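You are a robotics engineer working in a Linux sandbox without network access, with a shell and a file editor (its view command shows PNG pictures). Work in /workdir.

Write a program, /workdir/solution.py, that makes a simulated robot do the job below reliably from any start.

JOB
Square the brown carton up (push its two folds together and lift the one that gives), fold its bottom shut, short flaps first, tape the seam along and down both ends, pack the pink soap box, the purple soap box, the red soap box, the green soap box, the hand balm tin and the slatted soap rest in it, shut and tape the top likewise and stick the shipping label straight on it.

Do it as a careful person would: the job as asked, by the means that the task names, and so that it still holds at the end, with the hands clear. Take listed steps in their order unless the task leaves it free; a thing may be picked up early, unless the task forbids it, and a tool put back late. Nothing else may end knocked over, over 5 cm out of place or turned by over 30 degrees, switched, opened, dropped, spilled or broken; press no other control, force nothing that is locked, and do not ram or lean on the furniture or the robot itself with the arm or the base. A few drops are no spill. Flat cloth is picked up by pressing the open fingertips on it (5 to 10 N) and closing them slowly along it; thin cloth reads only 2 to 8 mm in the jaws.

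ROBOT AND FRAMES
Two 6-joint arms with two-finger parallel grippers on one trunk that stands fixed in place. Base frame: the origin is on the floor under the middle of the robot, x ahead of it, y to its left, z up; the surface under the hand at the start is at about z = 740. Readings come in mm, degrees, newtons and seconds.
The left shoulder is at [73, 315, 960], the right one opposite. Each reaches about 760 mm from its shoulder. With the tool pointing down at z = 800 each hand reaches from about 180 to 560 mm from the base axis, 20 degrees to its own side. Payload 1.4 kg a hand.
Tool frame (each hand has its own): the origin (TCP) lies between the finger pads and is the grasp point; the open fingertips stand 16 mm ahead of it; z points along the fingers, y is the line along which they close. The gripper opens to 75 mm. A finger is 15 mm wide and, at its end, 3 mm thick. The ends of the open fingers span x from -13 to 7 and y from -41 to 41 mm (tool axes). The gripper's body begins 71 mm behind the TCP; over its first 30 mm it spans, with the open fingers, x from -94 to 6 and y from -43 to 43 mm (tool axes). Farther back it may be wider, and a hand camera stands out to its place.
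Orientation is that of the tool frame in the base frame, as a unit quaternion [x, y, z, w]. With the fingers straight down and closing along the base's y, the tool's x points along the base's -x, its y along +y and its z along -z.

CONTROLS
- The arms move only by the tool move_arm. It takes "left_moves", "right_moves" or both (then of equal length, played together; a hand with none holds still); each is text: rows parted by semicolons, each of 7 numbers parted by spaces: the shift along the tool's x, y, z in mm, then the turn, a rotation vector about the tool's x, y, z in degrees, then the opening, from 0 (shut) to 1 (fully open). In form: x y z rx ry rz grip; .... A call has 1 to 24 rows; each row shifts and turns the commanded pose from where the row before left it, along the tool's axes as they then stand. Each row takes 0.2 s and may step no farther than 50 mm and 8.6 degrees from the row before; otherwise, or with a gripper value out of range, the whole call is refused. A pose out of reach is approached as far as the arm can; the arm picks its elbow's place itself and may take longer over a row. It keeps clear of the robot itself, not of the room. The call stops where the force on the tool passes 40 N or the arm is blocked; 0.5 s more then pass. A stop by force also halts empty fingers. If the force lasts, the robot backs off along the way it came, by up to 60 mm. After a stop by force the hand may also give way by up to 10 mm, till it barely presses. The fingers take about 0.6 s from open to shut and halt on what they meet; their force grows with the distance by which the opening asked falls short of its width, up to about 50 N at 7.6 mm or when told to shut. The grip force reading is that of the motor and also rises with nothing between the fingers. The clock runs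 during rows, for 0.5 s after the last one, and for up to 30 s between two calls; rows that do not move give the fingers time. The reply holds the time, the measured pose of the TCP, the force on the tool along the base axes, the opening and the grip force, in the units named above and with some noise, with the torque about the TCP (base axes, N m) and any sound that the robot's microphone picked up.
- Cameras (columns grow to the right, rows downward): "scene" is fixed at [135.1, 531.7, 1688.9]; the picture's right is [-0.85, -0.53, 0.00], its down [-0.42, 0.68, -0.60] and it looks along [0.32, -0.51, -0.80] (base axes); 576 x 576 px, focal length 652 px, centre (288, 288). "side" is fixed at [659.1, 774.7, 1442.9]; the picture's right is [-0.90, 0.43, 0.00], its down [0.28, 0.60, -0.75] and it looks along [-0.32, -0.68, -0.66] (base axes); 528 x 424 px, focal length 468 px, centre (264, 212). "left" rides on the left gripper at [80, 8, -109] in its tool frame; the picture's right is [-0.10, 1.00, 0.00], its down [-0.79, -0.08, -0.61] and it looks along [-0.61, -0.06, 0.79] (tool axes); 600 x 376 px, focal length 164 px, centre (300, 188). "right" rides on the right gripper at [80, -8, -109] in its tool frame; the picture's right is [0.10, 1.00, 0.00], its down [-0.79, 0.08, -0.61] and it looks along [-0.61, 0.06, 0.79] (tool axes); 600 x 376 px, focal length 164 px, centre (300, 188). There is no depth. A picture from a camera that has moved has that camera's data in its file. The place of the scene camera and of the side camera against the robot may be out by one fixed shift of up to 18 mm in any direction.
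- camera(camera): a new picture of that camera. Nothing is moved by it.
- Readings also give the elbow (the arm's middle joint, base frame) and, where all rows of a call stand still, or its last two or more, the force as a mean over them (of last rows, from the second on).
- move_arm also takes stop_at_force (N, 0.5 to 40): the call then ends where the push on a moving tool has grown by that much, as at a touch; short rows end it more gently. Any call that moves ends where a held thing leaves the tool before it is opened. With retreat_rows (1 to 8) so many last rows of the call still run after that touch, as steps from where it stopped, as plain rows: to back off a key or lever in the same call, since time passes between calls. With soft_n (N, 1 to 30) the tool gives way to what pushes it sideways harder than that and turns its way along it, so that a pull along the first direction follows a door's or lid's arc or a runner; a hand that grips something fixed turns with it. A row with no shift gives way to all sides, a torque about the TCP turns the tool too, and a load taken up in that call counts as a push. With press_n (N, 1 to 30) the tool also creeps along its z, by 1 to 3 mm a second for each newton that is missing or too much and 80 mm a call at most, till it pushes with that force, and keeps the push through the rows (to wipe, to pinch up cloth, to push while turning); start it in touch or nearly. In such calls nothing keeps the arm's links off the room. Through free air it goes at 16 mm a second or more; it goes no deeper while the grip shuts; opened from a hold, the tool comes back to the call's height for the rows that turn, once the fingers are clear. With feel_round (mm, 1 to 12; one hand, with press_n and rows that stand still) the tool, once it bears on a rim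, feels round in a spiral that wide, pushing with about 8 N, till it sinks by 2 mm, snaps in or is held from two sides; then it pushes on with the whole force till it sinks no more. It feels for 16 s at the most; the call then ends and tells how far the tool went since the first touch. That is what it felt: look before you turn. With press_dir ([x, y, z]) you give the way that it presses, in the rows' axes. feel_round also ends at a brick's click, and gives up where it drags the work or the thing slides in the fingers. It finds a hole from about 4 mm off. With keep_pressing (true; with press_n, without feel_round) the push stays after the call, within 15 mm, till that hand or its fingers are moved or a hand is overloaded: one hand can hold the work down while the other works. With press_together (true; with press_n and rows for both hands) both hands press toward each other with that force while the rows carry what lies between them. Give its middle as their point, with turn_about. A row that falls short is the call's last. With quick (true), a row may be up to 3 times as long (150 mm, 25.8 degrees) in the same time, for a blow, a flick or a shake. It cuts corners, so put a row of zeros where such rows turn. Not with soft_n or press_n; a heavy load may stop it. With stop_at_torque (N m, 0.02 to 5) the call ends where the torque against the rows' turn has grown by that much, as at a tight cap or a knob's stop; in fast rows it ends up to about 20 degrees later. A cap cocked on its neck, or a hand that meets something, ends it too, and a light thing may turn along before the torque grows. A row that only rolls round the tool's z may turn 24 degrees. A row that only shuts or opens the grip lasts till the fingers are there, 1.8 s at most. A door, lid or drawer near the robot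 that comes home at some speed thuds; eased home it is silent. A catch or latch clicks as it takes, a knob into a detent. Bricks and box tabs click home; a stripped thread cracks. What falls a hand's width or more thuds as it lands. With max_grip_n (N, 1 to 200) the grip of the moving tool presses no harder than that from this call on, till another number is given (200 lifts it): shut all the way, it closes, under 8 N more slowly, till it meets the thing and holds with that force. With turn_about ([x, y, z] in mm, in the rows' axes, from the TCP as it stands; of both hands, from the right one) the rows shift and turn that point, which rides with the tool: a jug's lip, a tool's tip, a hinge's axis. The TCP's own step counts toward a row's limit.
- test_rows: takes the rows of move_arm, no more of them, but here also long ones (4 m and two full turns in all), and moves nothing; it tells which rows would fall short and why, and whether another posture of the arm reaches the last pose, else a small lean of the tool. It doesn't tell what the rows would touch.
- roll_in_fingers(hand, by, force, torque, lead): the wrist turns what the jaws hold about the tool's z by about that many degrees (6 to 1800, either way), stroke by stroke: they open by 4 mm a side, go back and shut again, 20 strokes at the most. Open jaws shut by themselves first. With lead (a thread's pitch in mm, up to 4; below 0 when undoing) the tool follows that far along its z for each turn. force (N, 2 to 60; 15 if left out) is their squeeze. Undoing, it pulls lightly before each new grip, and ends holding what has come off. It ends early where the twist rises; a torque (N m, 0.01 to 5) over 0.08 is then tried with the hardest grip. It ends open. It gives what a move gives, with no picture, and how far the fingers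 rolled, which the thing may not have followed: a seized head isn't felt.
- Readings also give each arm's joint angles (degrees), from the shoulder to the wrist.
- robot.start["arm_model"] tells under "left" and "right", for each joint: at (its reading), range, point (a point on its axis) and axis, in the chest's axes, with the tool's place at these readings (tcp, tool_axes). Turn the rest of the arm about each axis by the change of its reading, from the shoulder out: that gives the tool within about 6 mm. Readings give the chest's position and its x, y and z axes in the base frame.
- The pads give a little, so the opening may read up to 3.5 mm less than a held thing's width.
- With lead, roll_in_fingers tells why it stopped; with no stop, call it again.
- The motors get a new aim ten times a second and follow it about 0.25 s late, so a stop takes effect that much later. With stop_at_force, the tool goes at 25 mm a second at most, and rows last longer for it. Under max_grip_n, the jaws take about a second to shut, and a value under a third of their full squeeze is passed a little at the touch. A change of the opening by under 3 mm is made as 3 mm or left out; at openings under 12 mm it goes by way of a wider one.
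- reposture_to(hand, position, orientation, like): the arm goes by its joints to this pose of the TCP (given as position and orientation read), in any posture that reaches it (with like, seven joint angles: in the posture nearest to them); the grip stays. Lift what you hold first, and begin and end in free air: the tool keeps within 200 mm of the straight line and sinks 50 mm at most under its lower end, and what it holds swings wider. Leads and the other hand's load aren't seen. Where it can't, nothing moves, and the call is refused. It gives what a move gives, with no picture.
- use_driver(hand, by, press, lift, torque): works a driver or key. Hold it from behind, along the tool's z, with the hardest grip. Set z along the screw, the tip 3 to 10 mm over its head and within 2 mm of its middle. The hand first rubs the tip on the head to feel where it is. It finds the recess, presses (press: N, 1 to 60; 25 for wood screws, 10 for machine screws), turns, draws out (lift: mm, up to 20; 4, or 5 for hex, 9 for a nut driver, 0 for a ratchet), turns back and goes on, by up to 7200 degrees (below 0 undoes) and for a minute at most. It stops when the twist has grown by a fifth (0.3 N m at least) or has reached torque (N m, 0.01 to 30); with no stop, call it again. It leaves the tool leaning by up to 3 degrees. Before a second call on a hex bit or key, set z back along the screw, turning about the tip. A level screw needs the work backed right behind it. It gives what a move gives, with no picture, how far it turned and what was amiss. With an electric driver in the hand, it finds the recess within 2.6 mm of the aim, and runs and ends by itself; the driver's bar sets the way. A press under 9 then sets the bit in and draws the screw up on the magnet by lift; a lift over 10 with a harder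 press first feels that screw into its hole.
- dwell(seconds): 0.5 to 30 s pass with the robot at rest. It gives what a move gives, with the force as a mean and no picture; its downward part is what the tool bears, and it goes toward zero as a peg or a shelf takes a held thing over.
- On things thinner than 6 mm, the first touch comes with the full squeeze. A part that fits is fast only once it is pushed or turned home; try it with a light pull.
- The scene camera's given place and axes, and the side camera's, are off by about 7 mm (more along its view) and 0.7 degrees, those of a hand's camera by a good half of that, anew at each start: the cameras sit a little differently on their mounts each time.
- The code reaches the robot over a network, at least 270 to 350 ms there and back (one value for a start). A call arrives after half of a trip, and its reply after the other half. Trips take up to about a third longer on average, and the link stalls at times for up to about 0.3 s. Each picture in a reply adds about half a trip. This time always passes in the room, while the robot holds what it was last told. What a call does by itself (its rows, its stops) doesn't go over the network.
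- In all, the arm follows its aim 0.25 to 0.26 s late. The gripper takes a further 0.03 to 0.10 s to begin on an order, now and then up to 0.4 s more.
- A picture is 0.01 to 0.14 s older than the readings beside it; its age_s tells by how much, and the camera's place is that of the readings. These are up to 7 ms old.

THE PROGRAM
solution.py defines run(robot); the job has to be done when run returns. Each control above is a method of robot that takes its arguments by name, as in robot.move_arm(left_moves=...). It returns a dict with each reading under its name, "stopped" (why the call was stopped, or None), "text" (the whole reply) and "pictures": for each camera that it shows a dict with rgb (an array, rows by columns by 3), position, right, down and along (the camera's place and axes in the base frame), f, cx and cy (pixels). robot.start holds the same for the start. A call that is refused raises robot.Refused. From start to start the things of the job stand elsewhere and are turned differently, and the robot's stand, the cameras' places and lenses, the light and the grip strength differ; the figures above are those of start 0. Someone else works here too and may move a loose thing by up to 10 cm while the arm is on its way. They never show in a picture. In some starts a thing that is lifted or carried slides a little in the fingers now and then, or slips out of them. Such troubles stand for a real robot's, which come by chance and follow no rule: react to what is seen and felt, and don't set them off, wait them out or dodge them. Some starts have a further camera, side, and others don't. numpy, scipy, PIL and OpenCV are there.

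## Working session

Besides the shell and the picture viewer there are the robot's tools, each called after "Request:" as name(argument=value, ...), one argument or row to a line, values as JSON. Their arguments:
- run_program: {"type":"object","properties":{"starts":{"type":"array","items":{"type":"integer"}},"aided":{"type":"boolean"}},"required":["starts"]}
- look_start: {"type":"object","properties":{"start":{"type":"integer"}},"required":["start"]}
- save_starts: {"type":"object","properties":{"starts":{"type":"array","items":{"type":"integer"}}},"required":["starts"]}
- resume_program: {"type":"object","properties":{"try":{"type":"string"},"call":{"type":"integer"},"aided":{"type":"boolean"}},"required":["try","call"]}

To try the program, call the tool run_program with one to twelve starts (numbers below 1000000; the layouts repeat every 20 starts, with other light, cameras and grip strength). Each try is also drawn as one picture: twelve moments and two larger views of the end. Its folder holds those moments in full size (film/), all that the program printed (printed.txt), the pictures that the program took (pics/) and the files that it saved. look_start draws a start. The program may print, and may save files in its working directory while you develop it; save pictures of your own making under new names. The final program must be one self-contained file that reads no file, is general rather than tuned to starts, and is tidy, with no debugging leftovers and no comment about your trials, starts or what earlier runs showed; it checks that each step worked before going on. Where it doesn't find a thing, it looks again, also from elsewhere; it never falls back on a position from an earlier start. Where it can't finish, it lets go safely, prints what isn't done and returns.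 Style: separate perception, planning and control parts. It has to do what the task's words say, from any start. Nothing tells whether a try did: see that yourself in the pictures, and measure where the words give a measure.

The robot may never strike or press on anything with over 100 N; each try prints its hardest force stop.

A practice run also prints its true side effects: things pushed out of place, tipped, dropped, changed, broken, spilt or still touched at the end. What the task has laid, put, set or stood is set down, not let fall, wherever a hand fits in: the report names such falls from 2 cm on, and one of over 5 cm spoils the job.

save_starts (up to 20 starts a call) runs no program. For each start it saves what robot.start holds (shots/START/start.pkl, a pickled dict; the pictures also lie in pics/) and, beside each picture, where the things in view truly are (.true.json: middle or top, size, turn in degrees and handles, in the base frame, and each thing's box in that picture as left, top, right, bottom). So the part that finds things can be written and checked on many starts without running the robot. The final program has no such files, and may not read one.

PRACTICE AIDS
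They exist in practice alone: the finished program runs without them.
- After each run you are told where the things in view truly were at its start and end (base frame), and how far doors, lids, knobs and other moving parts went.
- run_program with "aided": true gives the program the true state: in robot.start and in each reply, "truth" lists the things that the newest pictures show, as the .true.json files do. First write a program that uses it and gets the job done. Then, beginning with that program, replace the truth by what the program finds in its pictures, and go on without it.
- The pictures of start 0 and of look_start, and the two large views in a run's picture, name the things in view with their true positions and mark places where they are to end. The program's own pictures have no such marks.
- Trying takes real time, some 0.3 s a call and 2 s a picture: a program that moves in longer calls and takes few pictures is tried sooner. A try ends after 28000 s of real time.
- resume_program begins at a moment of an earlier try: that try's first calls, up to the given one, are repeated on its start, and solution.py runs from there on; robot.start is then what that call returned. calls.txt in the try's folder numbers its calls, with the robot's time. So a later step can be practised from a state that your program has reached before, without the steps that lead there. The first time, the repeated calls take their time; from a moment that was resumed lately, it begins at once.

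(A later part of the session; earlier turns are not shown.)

```bash
cd /workdir && sed -n 60,560p solution.py
```

```text
DOWN = np.diag([-1.0, 1.0, -1.0])


class Pose:
    """A rigid placement. pose @ other chains two of them, pose(x, y, z) places a point."""

    def __init__(self, p=(0, 0, 0), R=None):
        self.p = np.array(p, float)
        self.R = np.eye(3) if R is None else np.array(R, float)

    def __matmul__(self, other):
        return Pose(self.p + self.R @ other.p, self.R @ other.R)

    def __call__(self, *point):
        return self.apply(vec(*point))

    def apply(self, points):
        return np.asarray(points, float) @ self.R.T + self.p

    def inv(self):
        return Pose(-self.R.T @ self.p, self.R.T)

    def shifted(self, by):
        return Pose(self.p + by, self.R)

    def turned(self, R, about):
        return Pose(about + R @ (self.p - about), R @ self.R)

    def toward(self, other, part):
        turn = from_rotvec(rotvec(self.R.T @ other.R) * part)
        return Pose(self.p + (other.p - self.p) * part, self.R @ turn)

    @property
    def yaw(self):
        return heading(self.R[:, 0])


def upright(p, yaw):
    return Pose(p, rot(Z, yaw))


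def apart(a, b, reach=150.0):
    """About how far a point within reach of the origin moves between two poses."""
    return np.linalg.norm(a.p - b.p) + reach * math.radians(np.linalg.norm(rotvec(a.R.T @ b.R)))


# --------------------------------------------------------------------------------------
# The arms' build
# --------------------------------------------------------------------------------------
SHOULDER_OUT, UPPER_ARM, FOREARM, FOREARM_RISE, WRIST_LINK = 20.0, 264.0, 245.0, 60.0, 74.0
STRAIGHT, STRETCHED = 516.3, 510.0  # shoulder to wrist: a straight elbow may flip over, so it is never asked for
TCP_FROM_WRIST = vec(44, 0, 166)
HAND_MASS_CENTRE = vec(-40, 0, -100)
FINGERTIP = 16.0
FULL_OPENING = 75.0
# azimuth, shoulder, elbow, wrist pitch, wrist swing, roll
JOINT_LOW = vec(-140, -88, 30, -86, -88, -118)
JOINT_HIGH = vec(140, 118, 175, 86, 88, 118)
JOINT_STIFFNESS = vec(300, 300, 300, 15, 14, 11)  # N m per radian
WRIST_SAG = vec(0, 0, 0, 0.0037, 0.0037, 0)  # degrees per mm of the hand's lever
TOOL_AT_ZERO = np.array([[0, 0, 1], [0, 1, 0], [-1, 0, 0]], float)


def other(hand):
    return HANDS[1 - HANDS.index(hand)]


def arm_base(hand):
    return vec(60, 300 * SIDE[hand], 960)


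def joints_for(hand, pose, longer=0.0, longest=STRAIGHT):
    """The joint angles that give this tool pose, or come nearest to it with the wrist no farther out than longest."""
    wrist = pose.apply(-TCP_FROM_WRIST) - arm_base(hand)
    azimuth = heading(wrist)
    R = rot(Z, -azimuth) @ pose.R
    swing = np.degrees(np.arcsin(max(-1, min(1, R[1, 2]))))
    pitch = heading((R[0, 2], -R[2, 2]))
    out = math.hypot(*wrist[:2]) - SHOULDER_OUT - longer - WRIST_LINK * cos(pitch)
    up = wrist[2] + WRIST_LINK * sin(pitch)
    fore, span = math.hypot(FOREARM, FOREARM_RISE), max(40, min(longest, math.hypot(out, up)))
    rise = heading((out, up))
    upper = rise + math.degrees(math.acos(min(1, (UPPER_ARM ** 2 + span ** 2 - fore ** 2) / (2 * UPPER_ARM * span))))
    lower = heading((span * cos(rise) - UPPER_ARM * cos(upper), span * sin(rise) - UPPER_ARM * sin(upper)))
    lower -= heading((FOREARM, FOREARM_RISE))
    roll = heading(((rot(Y, pitch) @ rot(Z, swing) @ TOOL_AT_ZERO).T @ R)[:, 0])
    return vec(azimuth, 90 - upper, upper - lower, pitch + lower, swing, roll)


def arm_chain(hand, q, longer=0.0):
    """The tool pose, and a point and the direction of each joint's axis."""
    p, R = arm_base(hand), np.eye(3)
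    links = (((0, 0, 0), Z, q[0]), ((SHOULDER_OUT + longer, 0, 0), Y, q[1] - 90), ((UPPER_ARM, 0, 0), Y, q[2]),
             ((FOREARM, 0, FOREARM_RISE), Y, q[3]), ((WRIST_LINK, 0, 0), Z, q[4]), ((0, 0, 0), X, q[5]))
    points, axes = np.empty((2, 6, 3))
    for i, (offset, axis, angle) in enumerate(links):
        p, R = p + R @ offset, R @ rot(axis, angle)
        points[i], axes[i] = p, R @ axis
    R = R @ TOOL_AT_ZERO
    return Pose(p + R @ TCP_FROM_WRIST, R), points, axes


def joint_torques(points, axes, force, at):
    """The torque (N mm) that a force at a point puts on each joint."""
    return ((at - points) @ cross_matrix(force) * axes).sum(axis=1)


class Arm:
    """An arm as it truly stands. Its readings are off by small errors that calibration finds:
    six joint offsets, the tool's shift in a middling pose, the base's tilt, the length, the camera's mount."""

    SPREAD = vec(0.3, 0.4, 0.4, 2.2, 2.2, 2.8, 2.5, 2.5, 5, 0.3, 0.3, 1, 3.5, 3.5, 8, 0.3, 0.3, 0.3)

    def __init__(self, hand, given_mount, errors=None):
        self.hand, self.given_mount = hand, given_mount
        self.errors = np.zeros(len(self.SPREAD)) if errors is None else errors
        side = SIDE[hand]
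        usual = vec(0, 0.45, 0, 0, 0, 0, 0.5, -1.5 * side, -3.8, 0.2 * side, -0.5, -2.5, 0, 0, 0, 0, 0, 0)
        self.offsets, shift, tilt, (self.longer,), mount = np.split(usual + self.errors, (6, 9, 11, 12))
        self.mount = given_mount @ Pose(mount[:3], from_rotvec(mount[3:]))
        middling = Pose((380, 300 * side, 850), DOWN)
        drift = arm_chain(hand, joints_for(hand, middling) + self.offsets)[0].p - middling.p
        self.stand = Pose(shift - drift).turned(from_rotvec((*tilt, 0)), arm_base(hand))
        self.unstand = self.stand.inv()

    def _slack(self, q):
        pose, points, axes = arm_chain(self.hand, q)
        return self.offsets + WRIST_SAG * joint_torques(points, axes, -Z, pose.apply(HAND_MASS_CENTRE))

    def at(self, q):
        """Where the tool truly is at these joint readings."""
        return self.stand @ arm_chain(self.hand, q + self._slack(q), self.longer)[0]

    def joints(self, pose, longest=STRETCHED):
        """The joint readings at which the tool truly has this pose, or comes nearest to it."""
        q = joints_for(self.hand, self.unstand @ pose, self.longer, longest)
        return q - self._slack(q)

    def true(self, read):
        return self.at(joints_for(self.hand, read))

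    def to_read(self, pose):
        return arm_chain(self.hand, np.clip(self.joints(pose), JOINT_LOW, JOINT_HIGH))[0]

    def margin(self, pose):
        """Degrees left to the nearest joint stop; below zero where the pose is out of reach."""
        q = self.joints(pose, STRAIGHT)
        return min((q - JOINT_LOW).min(), (JOINT_HIGH - q).min())


def under_load(hand, pose, *loads):
    """What to aim at so that the soft arm rests at pose while it exerts loads: (force, point)."""
    q = joints_for(hand, pose)
    _, points, axes = arm_chain(hand, q)
    torque = sum(joint_torques(points, axes, force, at) for force, at in loads) / 1000
    return arm_chain(hand, q + np.degrees(torque / JOINT_STIFFNESS))[0]


def tip_pose(point, R, tip=(0, 0, FINGERTIP)):
    """The tool pose that puts the middle between the fingertips, or another spot of the tool, at this point."""
    return Pose(point - R @ tip, R)


@functools.cache
def hand_balls(opening):
    """Balls (x, y, z, radius) in the tool frame that cover a hand; the first three cover its camera."""
    balls = [(82, 0, -112, 20), (45, 0, -109, 9), (15, 0, -109, 9), (-44, 0, -120, 33), (-44, 0, -160, 36)]
    balls += [(x, y, -86, 18) for x in (-79, -56, -32, -9) for y in (-28, 0, 28)]
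    for side in (1, -1):
        for x, y, z, r in ((2, 1.5, 13, 3), (-7, 1.5, 13, 3), (1, 3, 0, 6), (-11, 3, 0, 6), (-2, 6, -20, 9),
                           (-22, 6, -20, 9), (-5, 11, -44, 13), (-32, 11, -44, 13), (-8, 12, -62, 13),
                           (-45, 12, -62, 13), (-82, 10, -64, 12)):
            balls.append((x, side * (opening / 2 + y), z, r))
    return np.array(balls, float)


def placed(pose, balls):
    balls = np.reshape(balls, (-1, 4))
    return np.c_[pose.apply(balls[:, :3]), balls[:, 3]]


def arm_balls(hand, pose, opening):
    """Balls in the base frame that cover the hand, the wrist and the forearm."""
    _, points, axes = arm_chain(hand, joints_for(hand, pose))
    wrist = [(*(points[4] + 54 * axes[4]), 33), (*points[3], 48), (*points[2], 55)]
    fore = [(*(points[2] + (points[3] - points[2]) * part), 42) for part in (0.25, 0.5, 0.75)]
    return np.vstack([placed(pose, hand_balls(round(opening))), wrist, fore])


def ball_gap(a, b):
    return (cdist(a[:, :3], b[:, :3]) - a[:, None, 3] - b[None, :, 3]).min()


# --------------------------------------------------------------------------------------
# The things of the job
# --------------------------------------------------------------------------------------
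TABLE = 740.0
SHEET_LEAN = 32.0


class Solid:
    """A box, or a drum round its z axis. stuff says how it looks; without stuff it only hides and hinders."""

    def __init__(self, pose, size, stuff=None, drum=False):
        self.pose, self.size, self.stuff, self.drum = pose, np.array(size, float), stuff, drum


class Solids:
    """Several solids, stacked for quick questions."""

    def __init__(self, solids):
        self.R = np.array([s.pose.R for s in solids])
        self.p = np.array([s.pose.p for s in solids])
        self.half = np.array([s.size for s in solids]) / 2
        self.drums = np.array([s.drum for s in solids])

    def gaps(self, balls):
        """The distance from each ball to the nearest solid."""
        local = np.abs((balls[None, :, :3] - self.p[:, None]) @ self.R)
        local[self.drums, :, :2] = np.linalg.norm(local[self.drums, :, :2], axis=2, keepdims=True) * (1, 0)
        beyond = local - self.half[:, None]
        distance = np.linalg.norm(np.maximum(beyond, 0), axis=2) + np.minimum(beyond.max(axis=2), 0)
        return (distance - balls[:, 3]).min(axis=0)

    def gap(self, balls):
        return self.gaps(balls).min()

    def hits(self, origin, rays):
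        """How far along each ray (in ray lengths) each solid is met."""
        start = (origin - self.p)[:, None] @ self.R
        ahead = rays[None] @ self.R + 1e-9
        a, b = (-self.half[:, None] - start) / ahead, (self.half[:, None] - start) / ahead
        if self.drums.any():
            s, d, radius = start[self.drums, :, :2], ahead[self.drums, :, :2], self.half[self.drums, :1]
            middle = -(s * d).sum(axis=2) / (d * d).sum(axis=2)
            chord = np.sqrt(np.maximum(middle ** 2 - ((s * s).sum(axis=2) - radius ** 2) / (d * d).sum(axis=2), 0))
            a[self.drums, :, 0], b[self.drums, :, 0] = middle - chord, middle + chord
        near, far = np.minimum(a, b).max(axis=2), np.maximum(a, b).min(axis=2)
        return np.where((near < far) & (near > 0), near, np.inf)


class Room:
    """What stands where: the solids and the pose of each thing, by name."""

    def __init__(self):
        self.poses = {}
        self.solids = {"table": [Solid(Pose((500, 0, TABLE - 50)), (1400, 2400, 100))],
                       "robot": [Solid(Pose((20, 0, 804)), (292, 880, 124)), Solid(Pose((0, 0, 1200)), (60, 60, 700))]
                       + [Solid(Pose(arm_base(hand) - 60 * Z), (110, 110, 120), drum=True) for hand in HANDS]}

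    def put(self, name, pose, solids=None):
        self.poses[name] = pose
        self.solids[name] = SHAPES[name](pose) if solids is None else solids

    def remove(self, name):
        self.solids.pop(name, None)

    def without(self, *names):
        return [solid for name, solids in self.solids.items() if name not in names for solid in solids]

    def floor_under(self, point, but):
        """The height of the top of what lies under a point of the bench, within a hand's width."""
        above = vec(*point[:2], TABLE + 100)
        return above[2] - Solids(self.without(but, "robot")).hits(above, -Z[None]).min()

    def obstacles(self, *but):
        return Solids(self.without(*but))


# The carton's own frame lies in the middle of the squared tube: x across the seam, y along it, z through it.
CARD = 3.5
HALF_WIDTH, HALF_LENGTH, FLAP = 81.7, 111.7, 80.0  # to the middle of the card
LONG_HINGE, SHORT_HINGE = 50.5, 46.5
NEAR, FAR, RIGHT, LEFT = range(4)  # the long flaps at -x and +x, the short ones at -y and +y
OPEN, SHUT = (0, 0, 0, 0), (90, 90, 90, 90)
ON_FLAPS, ON_BOTTOM = LONG_HINGE + FLAP + 0.5, LONG_HINGE + CARD / 2  # height of the middle as it stands
FLAT_SHEAR = 2.0
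FOLD_LEFT, FOLD_RIGHT = 110.0, -270.0  # of the flat carton, from the middle of the wall that lies lowest


def carton_solids(middle, upper=OPEN, lower=OPEN, shear=90.0):
    across = vec(sin(shear), -cos(shear), 0) * (HALF_WIDTH - CARD / 2)
    first = -X * (HALF_WIDTH - CARD / 2)
    along = Y * (HALF_LENGTH - CARD / 2)
    walls = ((first, 180), (first + 2 * across, 0), (first + across - along, shear + 180), (first + across + along, shear))
    solids = []
    for i, (centre, facing) in enumerate(walls):
        length, hinge = (2 * HALF_LENGTH, LONG_HINGE) if i < 2 else (2 * HALF_WIDTH, SHORT_HINGE)
        wall = middle @ upright(centre, facing) @ Pose(X * CARD / 2)
        solids.append(Solid(wall, (CARD, length, 2 * hinge), "card"))
        for end, angle in ((1, upper[i]), (-1, lower[i])):
            flap = wall @ Pose(end * hinge * Z, rot(Y, -end * angle)) @ Pose(end * FLAP / 2 * Z)
            solids.append(Solid(flap, (CARD, length - 9, FLAP), "card"))
    return solids


def lying_carton(place, shear=FLAT_SHEAR):
    """The carton on a long wall, an open end toward the robot; place is under the middle of that wall."""
    return carton_solids(place @ Pose(Z * (HALF_WIDTH + CARD / 2), np.c_[Z, Y, -X]), shear=shear)


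class Carton:
    """The standing carton: its place on the table, whether it stands on open flaps, how its upper flaps lie
    and whether they are taped, the angle between its walls, and where in it the goods lie."""

    def __init__(self, place, on_flaps, flaps=OPEN):
        self.place, self.on_flaps, self.flaps, self.shear = place, on_flaps, tuple(flaps), 90.0
        self.taped, self.contents = False, {}
        self.middle = ON_FLAPS if on_flaps else ON_BOTTOM
        self.long_hinge, self.short_hinge = self.middle + LONG_HINGE, self.middle + SHORT_HINGE
        self.top = self.long_hinge + CARD / 2
        self.ends = (HALF_LENGTH + CARD / 2,) * 2  # how far it reaches toward -y and +y
        self.hangs_from = (78, 132)  # y and z of a spot on its long walls from which it hangs rolled a quarter turn

    def at(self, place=None, flaps=None, shear=None):
        carton = copy.copy(self)
        carton.place, carton.shear = place or self.place, shear or self.shear
        carton.flaps = self.flaps if flaps is None else tuple(flaps)
        return carton

    def flap(self, which, angle):
        """An upper flap's frame: origin in the middle of its crease, x out of its outer face, z toward its edge."""
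        out, height = (HALF_WIDTH, self.long_hinge) if which in (NEAR, FAR) else (HALF_LENGTH, self.short_hinge)
        return self.place @ upright(height * Z, (180, 0, -90, 90)[which]) @ Pose(out * X, rot(Y, -angle))

    def variants(self):
        """The ways in which a step that was broken off may have left the flaps."""
        states = [SHUT] if self.taped else [self.flaps, OPEN, (0, 0, 50, 50), (0, 0, 92, 92), (0, 31, 88, 88),
                                            (18, 31, 88, 88), (52, 52, 88, 88), SHUT]
        return [self.at(flaps=flaps) for flaps in states]

    def holds(self, name, pose):
        """Whether one of the goods lies within the walls, and low enough for the flaps to shut."""
        spot, height = footing(name, pose)
        return all(np.abs(self.place.inv().apply(spot(0, 0, height))) < (HALF_WIDTH, HALF_LENGTH, self.short_hinge + 2))

    def attitude(self):
        return Pose(Z * self.middle)

    def solids(self):
        middle = self.place @ self.attitude() @ Pose(Y * HALF_WIDTH * cos(self.shear))
        return carton_solids(middle, self.flaps, OPEN if self.on_flaps else SHUT, self.shear)


class CartonOnEnd(Carton):
    """The carton halfway turned over: on an end wall, its open flaps pointing along y."""

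    def __init__(self, place):
        super().__init__(place, on_flaps=False)
        self.middle, self.ends, self.hangs_from = self.ends[0], (ON_BOTTOM, ON_FLAPS), (LONG_HINGE - 8, HALF_LENGTH + 9)

    def variants(self):
        return [self]

    def attitude(self):
        return Pose(Z * self.middle, rot(X, -90) @ rot(Z, 90 - self.shear))


def resting(size, stuff):
    return lambda place: [Solid(place @ Pose(Z * size[2] / 2), size, stuff)]


# The gun's frame: origin in the handle, x toward the head, z along the roller's axle (up where it lies).
BOARD = 11.0
GUN_HALF, GUN_WEIGHT, GUN_MASS_CENTRE = 29.0, 4.8, vec(124, 10, 0)
ROLL, ROLL_RADIUS = vec(130, 25.5, 0), 53.0
ROLLER, ROLLER_RADIUS = vec(232, -31.5, 0), 14.0
HANDLE_WIDTH, TAPE_WIDTH = 24.0, 48.0


def gun_solids(gun):
    return [Solid(gun @ Pose((6.5, 0, 0)), (125, HANDLE_WIDTH, 26), "red"),
            Solid(gun @ Pose(ROLL), (2 * ROLL_RADIUS, 2 * ROLL_RADIUS, 52), "tape", drum=True),
            Solid(gun @ Pose(ROLL + 26 * Z), (74, 74, 3), "red", drum=True),
            Solid(gun @ Pose((215, -24, 0)), (62, 44, 56))]


def hanging_gun_solids(gun):
    """The gun as it shows from the front: its handle, its roll, and the tape that runs from there to the roller."""
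    return gun_solids(gun)[:2] + [Solid(gun @ Pose((198.5, 5.5, 0), rot(Z, -64)), (96, 1, TAPE_WIDTH), "tape"),
                                  Solid(gun @ Pose(ROLLER), (26, 22, TAPE_WIDTH), "tape")]


# The label's frame: origin in its middle, x along it, into the feeder.
LABEL_SIZE, FEEDER_HEIGHT = vec(114, 76, 0.3), 75.0


def label_solids(label):
    return [Solid(label, LABEL_SIZE, "white")]


def feeder_solids(label):
    return label_solids(label) + [Solid(label @ Pose((30, 0, -FEEDER_HEIGHT / 2 - 0.5)), (110, 120, FEEDER_HEIGHT), "dark")]


# The goods, in the order of packing. Each one's frame lies under its middle, with x along it.
SOAP, TIN, REST, SLAT_PITCH = (82, 54, 31), (49, 49, 24), (90, 52, 19), 16.0
GOODS = {"pink soap box": SOAP, "purple soap box": SOAP, "red soap box": SOAP, "green soap box": SOAP,
         "hand balm tin": TIN, "slatted soap rest": REST}


def attitudes(name):
    """One of the goods lying flat, on a side and on an end, seen from the spot under its middle."""
    length, width, height = GOODS[name]
    return [Pose(), Pose((0, -height / 2, width / 2), rot(X, -90)),
            Pose((0, -height / 2, length / 2), rot(X, -90) @ rot(Z, 90))]


def on_edge(pose):
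    return pose.R[2, 2] < 0.7


def footing(name, pose):
    """The spot under the middle of one of the goods, with y the way in which the fingers take it, and its height."""
    height = np.abs(pose.R[2]) @ GOODS[name]
    across = pose.R[:, 2 if on_edge(pose) else 1]
    return upright(pose(0, 0, GOODS[name][2] / 2) - height / 2 * Z, heading(across) - 90), height


def tin_solids(place, white=47.0):
    return [Solid(place @ Pose(Z * (TIN[2] - 1)), (white, white, 1), "white", drum=True),
            Solid(place @ Pose(Z * (TIN[2] / 2 - 1)), (white + 2, white + 2, TIN[2] - 2), drum=True)]


def rest_solids(place):
    return ([Solid(place @ Pose((x * SLAT_PITCH, 0, REST[2] - 0.5)), (10, REST[1], 1), "slats") for x in np.arange(-2.5, 3)]
            + [Solid(place @ Pose(8 * Z), (88, 50, 16))])


def guises(name):
    """The shapes in which one of the goods may show. The tin's rim mirrors what is round it, and isn't always white."""
    return [SHAPES[name]] + [functools.partial(tin_solids, white=40.0)] * ("tin" in name)


def wall_solids(board):
    """The wall that stands beyond the tool board, with more room left at its door, where the elbow swings."""
    return [Solid(Pose((x, board.p[1] - out - 200, 1100)), (800, 400, 1000)) for x, out in ((550, 250), (-250, 200))]


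SHAPES = {name: resting(SOAP, name.split()[0]) for name in GOODS if "box" in name}
SHAPES.update({"hand balm tin": tin_solids, "slatted soap rest": rest_solids, "carton": lying_carton,
               "goods board": resting((330, 170, BOARD), "laden wood"), "tool board": resting((320, 250, BOARD), "wood"),
               "gun": gun_solids, "feeder": feeder_solids, "label": label_solids})


# --------------------------------------------------------------------------------------
# Perception: pictures
# --------------------------------------------------------------------------------------
# How stuff looks once the table is made grey: hue and its range, then the limits of saturation and of brightness
LOOKS = {"card": (35, 16, 0.2, 0.72, 0.25, 9), "wood": (32, 16, 0.38, 1.1, 0.1, 0.95),
         "slats": (32, 14, 0.4, 0.9, 0.62, 9), "tape": (34, 12, 0.66, 1.1, 0.3, 9),
         "pink": (345, 22, 0.14, 0.6, 0.5, 9), "red": (0, 18, 0.57, 1.1, 0.2, 9),
         "purple": (284, 40, 0.17, 1.1, 0.03, 9), "green": (120, 42, 0.16, 1.1, 0.12, 9),
         "white": (0, 360, -1, 0.2, 0.95, 9), "dark": (0, 360, -1, 1.1, -1, 0.36),
         "table": (0, 360, -1, 0.12, 0.45, 1.35)}


def likeness(hsv, stuff):
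    """From 0 to 1: how much these colours look like the stuff."""
    if stuff == "laden wood":
        return np.max([likeness(hsv, part) for part in ("wood", "pink", "red", "purple", "green")], axis=0)
    hue, hue_range, least_sat, most_sat, least_value, most_value = LOOKS[stuff]
    h, s, v = np.moveaxis(hsv, -1, 0)
    room = ((hue_range - np.abs(wrap(h - hue))) / 8, (s - least_sat) / 0.1, (most_sat - s) / 0.1,
            (v - least_value) / 0.15, (most_value - v) / 0.15)
    return np.clip(functools.reduce(np.minimum, room) + 0.5, 0, 1)


def sample(image, pixels, outside=None):
    grid = pixels.astype(np.float32).reshape(len(pixels), -1, 2)
    border = cv2.BORDER_REPLICATE if outside is None else cv2.BORDER_CONSTANT
    values = cv2.remap(image, grid, None, cv2.INTER_LINEAR, borderMode=border, borderValue=outside or 0)
    return values.reshape(*pixels.shape[:-1], *image.shape[2:])


def camera_pose(picture):
    axes = np.c_[picture["right"], picture["down"], picture["along"]]
    return Pose(picture["position"], Rotation.from_matrix(axes).as_matrix())


class View:
    """A hand camera's picture, with the posture it was taken in and the parts that the robot hides."""

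    def __init__(self, picture, arm, opening, in_the_way, grey=None):
        self.hand, self.opening, self.in_the_way = arm.hand, opening, in_the_way
        self.rgb = cv2.GaussianBlur(picture["rgb"], (0, 0), 0.6)
        self.focal, self.centre = picture["f"], vec(picture["cx"], picture["cy"]) - 0.5
        self.joints = joints_for(arm.hand, camera_pose(picture) @ arm.given_mount.inv())
        self.set_arm(arm)
        self.grey = self._table_colour() if grey is None else grey

    def set_arm(self, arm):
        self.tool = arm.at(self.joints)
        self.camera = self.tool @ arm.mount
        self.hidden = np.zeros(self.rgb.shape[:2], np.uint8)
        parts = [list(itertools.product((-94, 8), (-48, 48), (-62, -125)))]
        for side in (1, -1):
            inner = side * self.opening / 2
            finger = ((7, 4, 17), (-13, 4, 17), (8, 12, -20), (8, 29, -50), (8, 29, -65), (-94, 29, -55))
            parts.append([(x, inner + side * y, z) for x, out, z in finger for y in (0, out)])
```

```bash
cd /workdir && sed -n 560,1040p solution.py
```

```text
            parts.append([(x, inner + side * y, z) for x, out, z in finger for y in (0, out)])
        for corners in parts:
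            cv2.fillConvexPoly(self.hidden, cv2.convexHull(np.int32(self.project(self.tool.apply(corners)))), 1)
        for *centre, radius in self.in_the_way:
            depth = self.depth(vec(*centre))
            if depth > 30:
                size = 1.2 * radius * self.focal * np.linalg.norm(centre - self.camera.p) / depth ** 2
                cv2.circle(self.hidden, tuple(np.int32(self.project(vec(*centre)))), int(min(size, 200)), 1, -1)
        self.hidden = cv2.dilate(self.hidden, np.ones((9, 9), np.uint8))

    def depth(self, points):
        return (points - self.camera.p) @ self.camera.R[:, 2]

    def project(self, points):
        local = (points - self.camera.p) @ self.camera.R
        return local[..., :2] / np.maximum(local[..., 2:], 1) * self.focal + self.centre

    def rays(self, pixels):
        return np.c_[(pixels - self.centre) / self.focal, np.ones(len(pixels))] @ self.camera.R.T

    def shows(self, pixels):
        return sample(self.hidden, pixels, outside=1) == 0

    def colours(self, pixels=None):
        """Hue, saturation and brightness against the table's, at these pixels or all over."""
        rgb = self.rgb if pixels is None else sample(self.rgb, pixels)
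        balanced = (rgb / self.grey).astype(np.float32)
        balanced[(rgb[..., 0] > 250) & (balanced[..., 0] > 1.08 * balanced[..., 1]), 0] *= 1.15  # overexposed reds
        return cv2.cvtColor(balanced, cv2.COLOR_RGB2HSV)

    def _table_colour(self):
        """The table is the bluest of what fills much of the view down."""
        spots = np.stack(np.meshgrid(np.arange(300, 560, 4.0), np.arange(-450, 450, 4.0), [TABLE]), -1)[:, :, 0]
        pixels = self.project(spots)
        rgb = sample(self.rgb, pixels)[self.shows(pixels)].astype(float) + 1
        rgb = rgb[rgb.min(axis=1) > 50]
        warmth = rgb[:, :2].sum(axis=1) / rgb[:, 2]
        low, high = np.percentile(warmth, (8, 35))
        return np.median(rgb[(warmth >= low) & (warmth <= high)], axis=0)


# --------------------------------------------------------------------------------------
# Perception: fitting solids to pictures
# --------------------------------------------------------------------------------------
def rim_points(solid, eye, spacing):
    """Points on a solid's outline as seen from eye, the edges' directions, and ways out of the solid (all local)."""
    half = solid.size / 2
    if solid.drum:
        angles = np.linspace(0, 2 * np.pi, max(8, int(2 * np.pi * half[0] / spacing)), endpoint=False)
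        out = np.c_[np.cos(angles), np.sin(angles), 0 * angles]
        near_side = out @ eye > half[0]
        height = np.where(near_side, -1, 1) * np.sign(eye[2]) * half[2]
        return out * half[0] + np.outer(height, Z), np.cross(Z, out), out + np.outer(np.sign(height), Z)
    points, ways, outs = [], [], []
    for a, (j, k) in enumerate(((1, 2), (2, 0), (0, 1))):
        for sj, sk in itertools.product((1, -1), repeat=2):
            if solid.size[a] >= 10 and (eye[j] * sj > half[j]) != (eye[k] * sk > half[k]):
                count = max(2, int(solid.size[a] / spacing))
                out = np.zeros((count, 3))
                out[:, j], out[:, k] = sj, sk
                edge = out * half
                edge[:, a] = ((np.arange(count) + 0.5) / count - 0.5) * (solid.size[a] - 4)
                points.append(edge)
                ways.append(np.tile(np.eye(3)[a], (count, 1)))
                outs.append(out)
    return [np.vstack(part) if part else np.zeros((0, 3)) for part in (points, ways, outs)]


def outline(view, solids, others, spacing=4.0):
    """Where the view should show the solids' borders against other stuff:
    the points, the outward normals in the picture, and the numbers of their solids."""
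    parts = []
    for i, solid in enumerate(solids):
        if solid.stuff:
            eye = solid.pose.inv().apply(view.camera.p)
            points, ways, outs = rim_points(solid, eye, spacing * max(100, np.linalg.norm(eye)) / view.focal)
            R = solid.pose.R.T
            parts.append(np.c_[solid.pose.apply(points), ways @ R, outs @ R, np.full(len(points), i)])
    rows = np.vstack(parts)
    if len(rows):
        rows = rows[(view.depth(rows[:, :3]) > 25) & view.shows(view.project(rows[:, :3]))]
    if not len(rows):
        return np.zeros((0, 3)), np.zeros((0, 2)), np.zeros(0, int)
    points, pixels = rows[:, :3], view.project(rows[:, :3])
    normals = (view.project(points + rows[:, 3:6]) - pixels)[:, ::-1] * (1, -1)
    normals *= np.sign(((view.project(points + rows[:, 6:9]) - pixels) * normals).sum(axis=1))[:, None]
    normals /= np.linalg.norm(normals, axis=1)[:, None] + 1e-9
    everything, owners = Solids(solids + others), rows[:, 9].astype(int)
    stuffs = np.array([solid.stuff or "" for solid in solids + others] + [""])
    beyond = everything.hits(view.camera.p, view.rays(pixels + 1.5 * normals))
    behind = stuffs[np.where(np.isfinite(beyond.min(axis=0)), beyond.argmin(axis=0), -1)]
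    before = everything.hits(view.camera.p, points - view.camera.p)
    before[owners, np.arange(len(owners))] = np.inf
    keep = (before.min(axis=0) > 0.985) & (behind != stuffs[owners])
    return points[keep], normals[keep], owners[keep]


def match_edges(view, pixels, normals, stuffs, reach):
    """How far along each normal the stuff truly ends, and how plainly (0 to 1)."""
    steps = np.arange(-reach - 2, reach + 2.01, 0.5)
    line = pixels[:, None] + steps[None, :, None] * normals[:, None]
    lab = cv2.cvtColor(sample(view.rgb, line).astype(np.float32) / 255, cv2.COLOR_RGB2Lab) * (0.6, 1, 1)
    change = np.linalg.norm(lab[:, 5:-3] - lab[:, 3:-5], axis=2) * view.shows(line[:, 4:-4])
    hsv, like = view.colours(line), np.zeros(line.shape[:2])
    for stuff in set(stuffs):
        like[stuffs == stuff] = likeness(hsv[stuffs == stuff], stuff)
    inside, outside = np.maximum(like[:, :-8], like[:, 2:-6]), like[:, 8:]
    steps, rows = steps[4:-4], np.arange(len(pixels))
    merit = change * (0.1 + inside) * (1.3 - outside) * np.exp(-0.5 * (steps / reach) ** 2)
    best = np.clip(merit.argmax(axis=1), 1, len(steps) - 2)
    for _ in range(2):
        rise = np.sign(change[rows, best + 1] - change[rows, best - 1]).astype(int)
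        best = np.clip(best + rise * (change[rows, best + rise] > change[rows, best]), 1, len(steps) - 2)
    a, b, c = (change[rows, best + i] for i in (-1, 0, 1))
    between = np.clip(0.5 * (a - c) / np.minimum(a - 2 * b + c, -1e-6), -1, 1)
    return steps[best] + 0.5 * between, np.clip(b / 4, 0, 1) * np.clip(0.2 + inside[rows, best], 0, 1)


def twists(poses, moved):
    """The small motions (turn in radians, shift at the origin) that take poses to moved."""
    turn = Rotation.from_matrix([b.R @ a.R.T for a, b in zip(poses, moved)]).as_rotvec()
    shift = np.array([b.p - a.p for a, b in zip(poses, moved)])
    return np.c_[turn, shift - np.cross(turn, [a.p for a in poses])]


class Fit:
    """Adjusts a model's numbers till its outline lies on the views' edges.
    model(numbers) gives the views' camera poses and the solids; spread says how far each number may be off."""

    EDGE_NOISE = 2.0  # pixels, as neighbouring points err alike
    CAMERA_PLAY = vec(0.002, 0.002, 0.002, 0.6, 0.6, 0.6)  # radians and mm

    def __init__(self, views, model, usual, spread, others, reaches, start=None, play=1.0):
        self.views, self.model, self.others = views, model, others
        usual, spread = np.array(usual, float), np.array(spread, float)
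        count = len(usual)
        scale = np.r_[spread, np.tile(self.CAMERA_PLAY * play, len(views))]
        off = np.zeros(len(scale))
        off[:count] = 0 if start is None else (start - usual) / spread
        cameras, solids = model(usual + spread * off[:count])
        poses = cameras + [solid.pose for solid in solids]
        motions = []
        for change in np.diag(spread) * 0.01:
            cameras, solids = model(usual + spread * off[:count] + change)
            motions.append(twists(poses, cameras + [solid.pose for solid in solids]) * 100)
        self.motions = np.stack(motions, axis=2)
        for reach in reaches:
            slopes, misses, plain = self._measure(usual + spread * off[:count], off * scale, reach, scale)
            step = np.zeros(len(off))
            for softness in (reach / 2, reach / 3, reach / 4, reach / 5):
                weights = plain / (1 + ((misses - slopes @ step) / max(softness, 0.6)) ** 2) / self.EDGE_NOISE ** 2
                normal = slopes.T @ (slopes * weights[:, None]) + np.eye(len(off))
                step = np.linalg.solve(normal, slopes.T @ (weights * misses) - off)
            off += step
        self.numbers = usual + spread * off[:count]
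        self.doubt = spread * np.sqrt(np.diag(np.linalg.inv(normal))[:count])
        self.agrees = (np.abs(misses - slopes @ step) < 1.2) & (plain > 0.5)
        self.share = self.agrees.sum() / max(len(self.agrees), 15)

    def _measure(self, numbers, values, reach, scale):
        (cameras, solids), count = self.model(numbers), len(numbers)
        stuffs = np.array([solid.stuff or "" for solid in solids])
        slopes, misses, plain, self.marks = [np.zeros((0, len(values)))], [[]], [[]], []
        for i, (view, camera) in enumerate(zip(self.views, cameras)):
            own = slice(count + 6 * i, count + 6 * i + 6)
            kept, view.camera = view.camera, Pose(camera.p + values[own][3:],
                                                  from_rotvec(np.degrees(values[own][:3])) @ camera.R)
            points, normals, owners = outline(view, solids, self.others)
            if len(points):
                pixels = view.project(points)
                miss, how = match_edges(view, pixels, normals, stuffs[owners], reach)
                across = np.c_[normals * view.focal, -((pixels - view.centre) * normals).sum(axis=1)]
                pull = across @ view.camera.R.T / view.depth(points)[:, None]
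                slope = np.zeros((len(points), len(values)))
                motion = self.motions[len(cameras) + owners] - self.motions[i]
                slope[:, :count] = np.einsum("ni,nik->nk", np.c_[np.cross(points, pull), pull], motion)
                slope[:, own] = -np.c_[np.cross(points - view.camera.p, pull), pull] * scale[own]
                slopes.append(slope)
                misses.append(miss)
                plain.append(how)
                self.marks.append((i, pixels, owners))
            view.camera = kept
        return np.vstack(slopes), np.concatenate(misses), np.concatenate(plain)


def nudged(pose, numbers):
    """The pose shifted by (x, y) and turned about the upright by the third number."""
    return Pose(pose.p + (*numbers[:2], 0), rot(Z, numbers[2]) @ pose.R)


def search(views, shape, guess, span, turns, step, taken=()):
    """Tries a shape at places round the guess, but not inside the solids of taken. Gives the best pose,
    and by how much its stuff lies more inside its outline than outside (0 to 1)."""
    line = np.arange(-span, span + 0.1, max(step, span / 70))
    shifts = np.stack(np.meshgrid(line, line, [0.0]), axis=-1).reshape(-1, 3)
    scores, counts = np.zeros((2, len(turns), len(shifts)))
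    stuffs = np.array([solid.stuff or "" for solid in shape(guess)])
    for view in views:
        hsv = view.colours()
        maps = {stuff: np.where(view.hidden, np.nan, cv2.GaussianBlur(likeness(hsv, stuff), (0, 0), 1)).astype(np.float32)
                for stuff in set(stuffs) - {""}}
        mask, view.hidden = view.hidden, np.zeros_like(view.hidden)
        for i, turn in enumerate(turns):
            points, normals, owners = outline(view, shape(nudged(guess, (0, 0, turn))), [], 2.5 * step)
            for stuff, like in maps.items():
                own = stuffs[owners] == stuff
                if own.any():
                    pixels = view.project(points[own] + shifts[:, None])
                    aside = normals[own] * np.maximum(0.8 * step * view.focal / view.depth(points[own]), 1.5)[:, None]
                    contrast = sample(like, pixels - aside, np.nan) - sample(like, pixels + aside, np.nan)
                    scores[i] += np.nansum(contrast, axis=1)
                    counts[i] += 0.35 * own.sum() + 0.65 * np.isfinite(contrast).sum(axis=1)
        view.hidden = mask
    scores /= np.maximum(counts, 6)
    if taken:
        scores[:, Solids(taken).gaps(np.c_[guess.p + 15 * Z + shifts, np.full(len(shifts), 12)]) < 0] = -1
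    i, j = np.unravel_index(scores.argmax(), scores.shape)
    return nudged(guess, (*shifts[j, :2], turns[i])), scores[i, j]


# --------------------------------------------------------------------------------------
# Perception: finding the things and the arms' errors
# --------------------------------------------------------------------------------------
FINE, PULL_IN = (5, 3, 2, 2), (10, 6, 4, 3, 2, 2)  # pixels searched for an edge, round by round
NEARBY, PLAIN = 45, 0.78


def calibrate(arms, views, poses, others, reaches):
    """Fits the arms' errors and the things' places to all views at once, and sets the views right."""
    count = len(Arm.SPREAD)

    def unpack(numbers):
        fitted = {hand: Arm(hand, arms[hand].given_mount, numbers[i * count:(i + 1) * count])
                  for i, hand in enumerate(HANDS)}
        return fitted, dict(zip(poses, map(nudged, poses.values(), numbers[2 * count:].reshape(-1, 3))))

    def model(numbers):
        fitted, places = unpack(numbers)
        return ([fitted[view.hand].at(view.joints) @ fitted[view.hand].mount for view in views],
                [solid for name, place in places.items() for solid in SHAPES[name](place)])

    spread = np.r_[Arm.SPREAD, Arm.SPREAD, np.tile((40, 40, 8), len(poses))]
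    start = np.r_[arms["left"].errors, arms["right"].errors, np.zeros(3 * len(poses))]
    fit = Fit(views, model, 0 * spread, spread, others, reaches, start)
    arms, poses = unpack(fit.numbers)
    for view in views:
        view.set_arm(arms[view.hand])
    return arms, poses, fit


def settle(views, shape, guess, others, reaches=FINE, more=(), more_spread=()):
    """Fits shape(pose, *more numbers) to the views from a near guess. Gives the pose and the fit."""
    cameras = [view.camera for view in views]
    fit = Fit(views, lambda numbers: (cameras, shape(nudged(guess, numbers), *numbers[3:])),
              (0, 0, 0, *more), (25, 25, 12, *more_spread), others, reaches)
    return nudged(guess, fit.numbers), fit


def nearest_views(views, point, count):
    def cost(view):
        seen = view.depth(point) > 50 and view.shows(view.project(point)[None])[0]
        ray = point - view.camera.p
        return np.linalg.norm(ray) ** 2 / max(-ray[2], 1) + (0 if seen else 1e4)

    return sorted(views, key=cost)[:count]


def find(views, shape, guess, span, turns, others, step=4.0, reaches=FINE, more=((),), more_spread=(), taken=()):
    """Fits shape(pose, *more numbers) at the guess and, unless it plainly lies there, at the best place of a search.
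    Gives the pose, the further numbers, and how well the outline agrees (0 to 1)."""
    def fitted(start, numbers):
        pose, fit = settle(views, shape, start, others, reaches, numbers, more_spread)
        return pose, fit.numbers[3:], fit.share

    found = [fitted(guess, more[0])] if span <= NEARBY else []
    if not found or found[0][2] < PLAIN:
        searched = [(*search(views, lambda pose: shape(pose, *numbers), guess, span, list(turns), step, taken), numbers)
                    for numbers in more]
        start, contrast, numbers = max(searched, key=lambda result: result[1])
        pose, numbers, share = fitted(start, numbers)
        found.append((pose, numbers, min(share, 2.5 * contrast)))
    return max(found, key=lambda result: result[2])


def find_sheets(views, others):
    """The sheets of paper that lean at the back of the bench, as one slab for each strip of the table."""
    xs, slabs = np.arange(480, 800, 4.0), []
    for middle in range(-420, 421, 70):
        spots = np.array([(x, middle + y, TABLE) for x in xs for y in (-24, -8, 8, 24)])
        shades = []
        for view in views:
            pixels = view.project(spots)
            seen = view.shows(pixels) & (view.depth(spots) > 50)
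            for near in (0 * X, -25 * X, 25 * Y, -25 * Y):
                seen &= Solids(others).hits(view.camera.p, spots + near - view.camera.p).min(axis=0) > 1
            shades.append(np.ma.array(view.colours(pixels[:, None])[:, 0, 2], mask=~seen).reshape(len(xs), -1))
        shades = np.ma.hstack(shades)
        rises = shades[4:] - shades[:-4]
        rise = np.ma.median(rises, axis=1).filled(0) * (rises.count(axis=1) >= 10)
        if rise.max() > 0.12:
            foot = xs[np.argmax(rise > max(0.12, 0.5 * rise.max())) + 2]
            slabs.append(Solid(Pose((foot, middle, TABLE), rot(Y, SHEET_LEAN)) @ Pose((50, 0, 160)), (100, 180, 320)))
    return slabs


def find_thing(views, room, name, guess, span, turns, step=4.0):
    """Finds a thing of known shape, puts it into the room, and tells how sure that is (0 to 1)."""
    pose, _, sure = find(nearest_views(views, guess.p, 4), SHAPES[name], guess, span, turns,
                         room.without("table", name), step)
    room.put(name, pose)
    return sure


def find_level(views, room, name, guess, span):
    """A thing that lies as high as guess, and how sure that is."""
    pose, _, sure = find(views, SHAPES[name], guess, span, range(-span // 3, span // 3 + 1, 5), room.without("table", name))
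    return pose, sure


def find_gun(views, room, name, guess, span):
    """The gun on its board or on the bare table, and how sure that is."""
    found = []
    for floor in (TABLE + BOARD, TABLE):
        found.append(find_level(views, room, name, upright((*guess.p[:2], floor + GUN_HALF), guess.yaw), span))
        if found[0][1] > 0.6:
            break
    return max(found, key=lambda result: result[1] + 0.08 * (result is found[0]))


def find_item(views, room, name, guess, span):
    """One of the goods in the attitude of guess, on whatever bears it where it is found, and how sure that is."""
    def round_about(start, span):
        turns = [0] if "tin" in name and not on_edge(guess) else range(-min(span // 2, 90), min(span // 2, 90) + 1, 6)
        spot, _, sure = max((find(views, lambda spot: shape(spot @ attitude), start, span, turns, others, taken=taken)
                             for shape in guises(name)), key=lambda result: result[2])
        return spot, sure

    start, _ = footing(name, guess)
    attitude, others = start.inv() @ guess, room.without("table", name)
    taken = [solid for each in GOODS if each != name for solid in room.solids.get(each, ())]
    spot, sure = round_about(start, span)
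    if sure < PLAIN and span == NEARBY:
        spot, sure = max((spot, sure), round_about(start, 120), key=lambda result: result[1])
    floor = room.floor_under(spot.p, name)
    if abs(floor - spot.p[2]) > 4:
        ray = spot.p - views[0].camera.p
        spot, sure = round_about(spot.shifted(ray * (floor - spot.p[2]) / ray[2]), 24)
    if "rest" in name:
        slat_off = [round_about(spot @ Pose(side * SLAT_PITCH * X), 0) for side in (-1, 1)]
        spot, sure = max((spot, sure), *slat_off, key=lambda result: result[1])
    return spot @ attitude, sure


def find_strayed(views, room, name, guess, span):
    """One of the goods that may have fallen, however it has come to rest, and how sure that is."""
    spot, _ = footing(name, guess)
    found = [find_item(views, room, name, spot @ attitude, span + 135) for attitude in attitudes(name)]
    return max(found, key=lambda result: result[1] - 0.25 * on_edge(result[0]))


def map_bench(views, arms, room):
    """Finds the arms' errors and the things on the bench. Tells how sure the least sure finding is."""
    others = room.without("table")
    guess = search(views[:1], lying_carton, upright((370, 50, TABLE), 0), 160, range(-20, 21, 4), 8)[0]
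    fitted, poses, _ = calibrate(arms, views[:1], {"carton": guess}, others, (24, 16, 10, 6))
    fitted, poses, fit = calibrate(fitted, views, poses, others, (24, 16, 10, 6, 4, 3, 2))
    arms.update(fitted)
    room.put("carton", poses["carton"])
    sure = [fit.share,
            find_thing(views, room, "feeder", upright((470, -440, TABLE + BOARD + FEEDER_HEIGHT), 0), 200, range(-24, 25, 6), 6)]
    beside = upright((*room.poses["feeder"].p[:2], TABLE), room.poses["feeder"].yaw)
    sure += [find_thing(views, room, "gun", beside @ Pose((-120, 130, BOARD + GUN_HALF)), 130, range(-18, 19, 3)),
             find_thing(views, room, "tool board", beside @ Pose((-35, 62, 0)), 60, range(-6, 7, 3)),
             find_thing(views, room, "goods board", upright((420, 350, TABLE), 0), 190, range(-90, 90, 3), 6)]
    room.solids["goods"] = resting((315, 155, SOAP[2]), None)(room.poses["goods board"].shifted(Z * BOARD))
    room.solids["sheets"] = find_sheets(views, room.without("table"))
    room.solids["wall"] = wall_solids(room.poses["tool board"])
    return sure


def find_held_gun(view, gun, grip, carton):
    """Where the gun that hangs from the fingers at grip truly is against the carton, and how sure that is."""
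    def slid(numbers):
        return gun @ Pose(numbers[:3]).turned(from_rotvec(numbers[3:]), grip)

    fits = [Fit([view], lambda numbers: ([view.camera], hanging_gun_solids(slid(numbers)) + carton.solids()), np.zeros(6),
                (8, 3, 5, 1, 6, 1), [], PULL_IN, vec(0, 0, 0, 0, sag, 0), play=4) for sag in (0, -8, 8, 16)]
    on_gun = [fit.agrees[fit.marks[0][2] < 4].sum() / max(15, (fit.marks[0][2] < 4).sum()) if fit.marks else 0 for fit in fits]
    return slid(fits[np.argmax(on_gun)].numbers), max(on_gun)


def tape_contrast(views, carton):
    """For spots along the seam: by how much more its colour is saturated there than on the flaps beside it."""
    spots = carton.place.apply([[(x, y, carton.top) for x in (-9, 9, -52, 52)] for y in range(-96, 97, 16)])
    contrasts = []
    for view in views:
        pixels = view.project(spots)
        saturation = np.where(view.shows(pixels), view.colours(pixels)[..., 1], np.nan)
        contrasts.append(saturation[:, :2].mean(axis=1) - saturation[:, 2:].mean(axis=1))
    return np.nan_to_num(np.fmax.reduce(contrasts), nan=1.0)


def find_lying(views, guess, shears, span, others):
    """The carton on a long wall, opened to about one of these angles: its place, its angle, and how sure that is."""
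    place, (shear,), sure = find(views, lying_carton, guess, span, range(-span // 5, span // 5 + 1, 4), others, 5,
                                 PULL_IN, [(shear,) for shear in shears], (8,))
    return place, shear, sure


def find_standing(views, expected, span, others):
    """The standing carton with its upper flaps and its walls as they are, and how sure that is."""
    place, (shear, *flaps), sure = find(views, lambda place, shear, *flaps: expected.at(place, flaps, shear).solids(),
                                        expected.place, span, range(-span // 3, span // 3 + 1, 5), others, 5, PULL_IN,
                                        [(expected.shear, *expected.flaps)], (3, 10, 10, 10, 10))
    return expected.at(place, flaps, shear), sure


# --------------------------------------------------------------------------------------
# Planning: ways through the room
# --------------------------------------------------------------------------------------
def route(arm, start, goal, opening, obstacles, other_arm, held=(), room_wanted=22.0):
    """Poses from start to goal that keep the arm and what it holds (balls in the tool frame) clear,
    and by how many mm the best way found falls short of that."""

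    def gap(q):
        pose = arm.at(q)
        if arm.margin(pose) < -1:
            return -99.0
        balls = np.vstack([arm_balls(arm.hand, pose, opening), placed(pose, held)])
        return min(obstacles.gap(balls), ball_gap(balls, other_arm) - 15)

    q0, q1 = arm.joints(start), arm.joints(goal)
    gap0, gap1 = gap(q0), gap(q1)
    chance = np.random.default_rng(0)
    best, least = None, np.inf
    for trial in range(400):
        spread = vec(12, 14, 14, 14, 8, 8) * min(1.8, 0.4 + trial / 40)
        parts = np.sort(chance.uniform(0, 1, 0 if trial == 0 else 1 if trial < 80 else 2))
        vias = [np.clip(q0 + (q1 - q0) * t + chance.normal(size=6) * spread, JOINT_LOW + 5, JOINT_HIGH - 5)
                for t in parts]
        knots = [q0, *vias, q1]
        way = np.vstack([np.linspace(a, b, int(np.abs((b - a) * (1.5, 1.5, 1, 1, 1, 0.7)).max() / 6) + 2)[1:]
                         for a, b in zip(knots, knots[1:])])
        short = 0.0
        for i in chance.permutation(len(way)):
            wanted = min(room_wanted, gap0 - 1 + 4 * (i + 1), gap1 - 1 + 4 * (len(way) - 1 - i))
            short = max(short, wanted - gap(way[i]))
            if short >= least:
                break
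        if short < least:
            best, least = way, short
        if least == 0:
            break
    return [arm.at(q) for q in best[:-1]] + [goal], least


def parked(hand):
    return tip_pose(vec(290, 350 * SIDE[hand], 1010), rot(Y, -12) @ DOWN)


def survey_poses(hand):
    """Views of the table from postures unlike enough to show all of an arm's errors."""
    postures = ((-24, -8, 100, 68, 0, -24), (-9, -9, 133, 22, 21, 42), (-3, 42, 75, 75, -43, 2),
                (-1, 7, 123, 79, -39, -81), (-57, -27, 160, -10, 6, -64), (-53, 22, 97, 68, 40, -37),
                (-61, 14, 110, 65, 25, 105))
    mirror = vec(SIDE[hand], 1, 1, 1, SIDE[hand], SIDE[hand])
    return [arm_chain(hand, mirror * posture)[0] for posture in postures]


# --------------------------------------------------------------------------------------
# Planning: how the hands take and push things
# --------------------------------------------------------------------------------------
FINGER_GIVE = 0.25  # mm for each newton by which a fingertip bends away unread
SQUEEZE = 28.0
PUSH_TIP = vec(-3, 0, FINGERTIP)


class FoldPush:
    """A fingertip at each fold of the lying carton: the shut left fingers, and the open right hand's outer finger."""

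    OPENING = {"left": 0.0, "right": 50.0}
```

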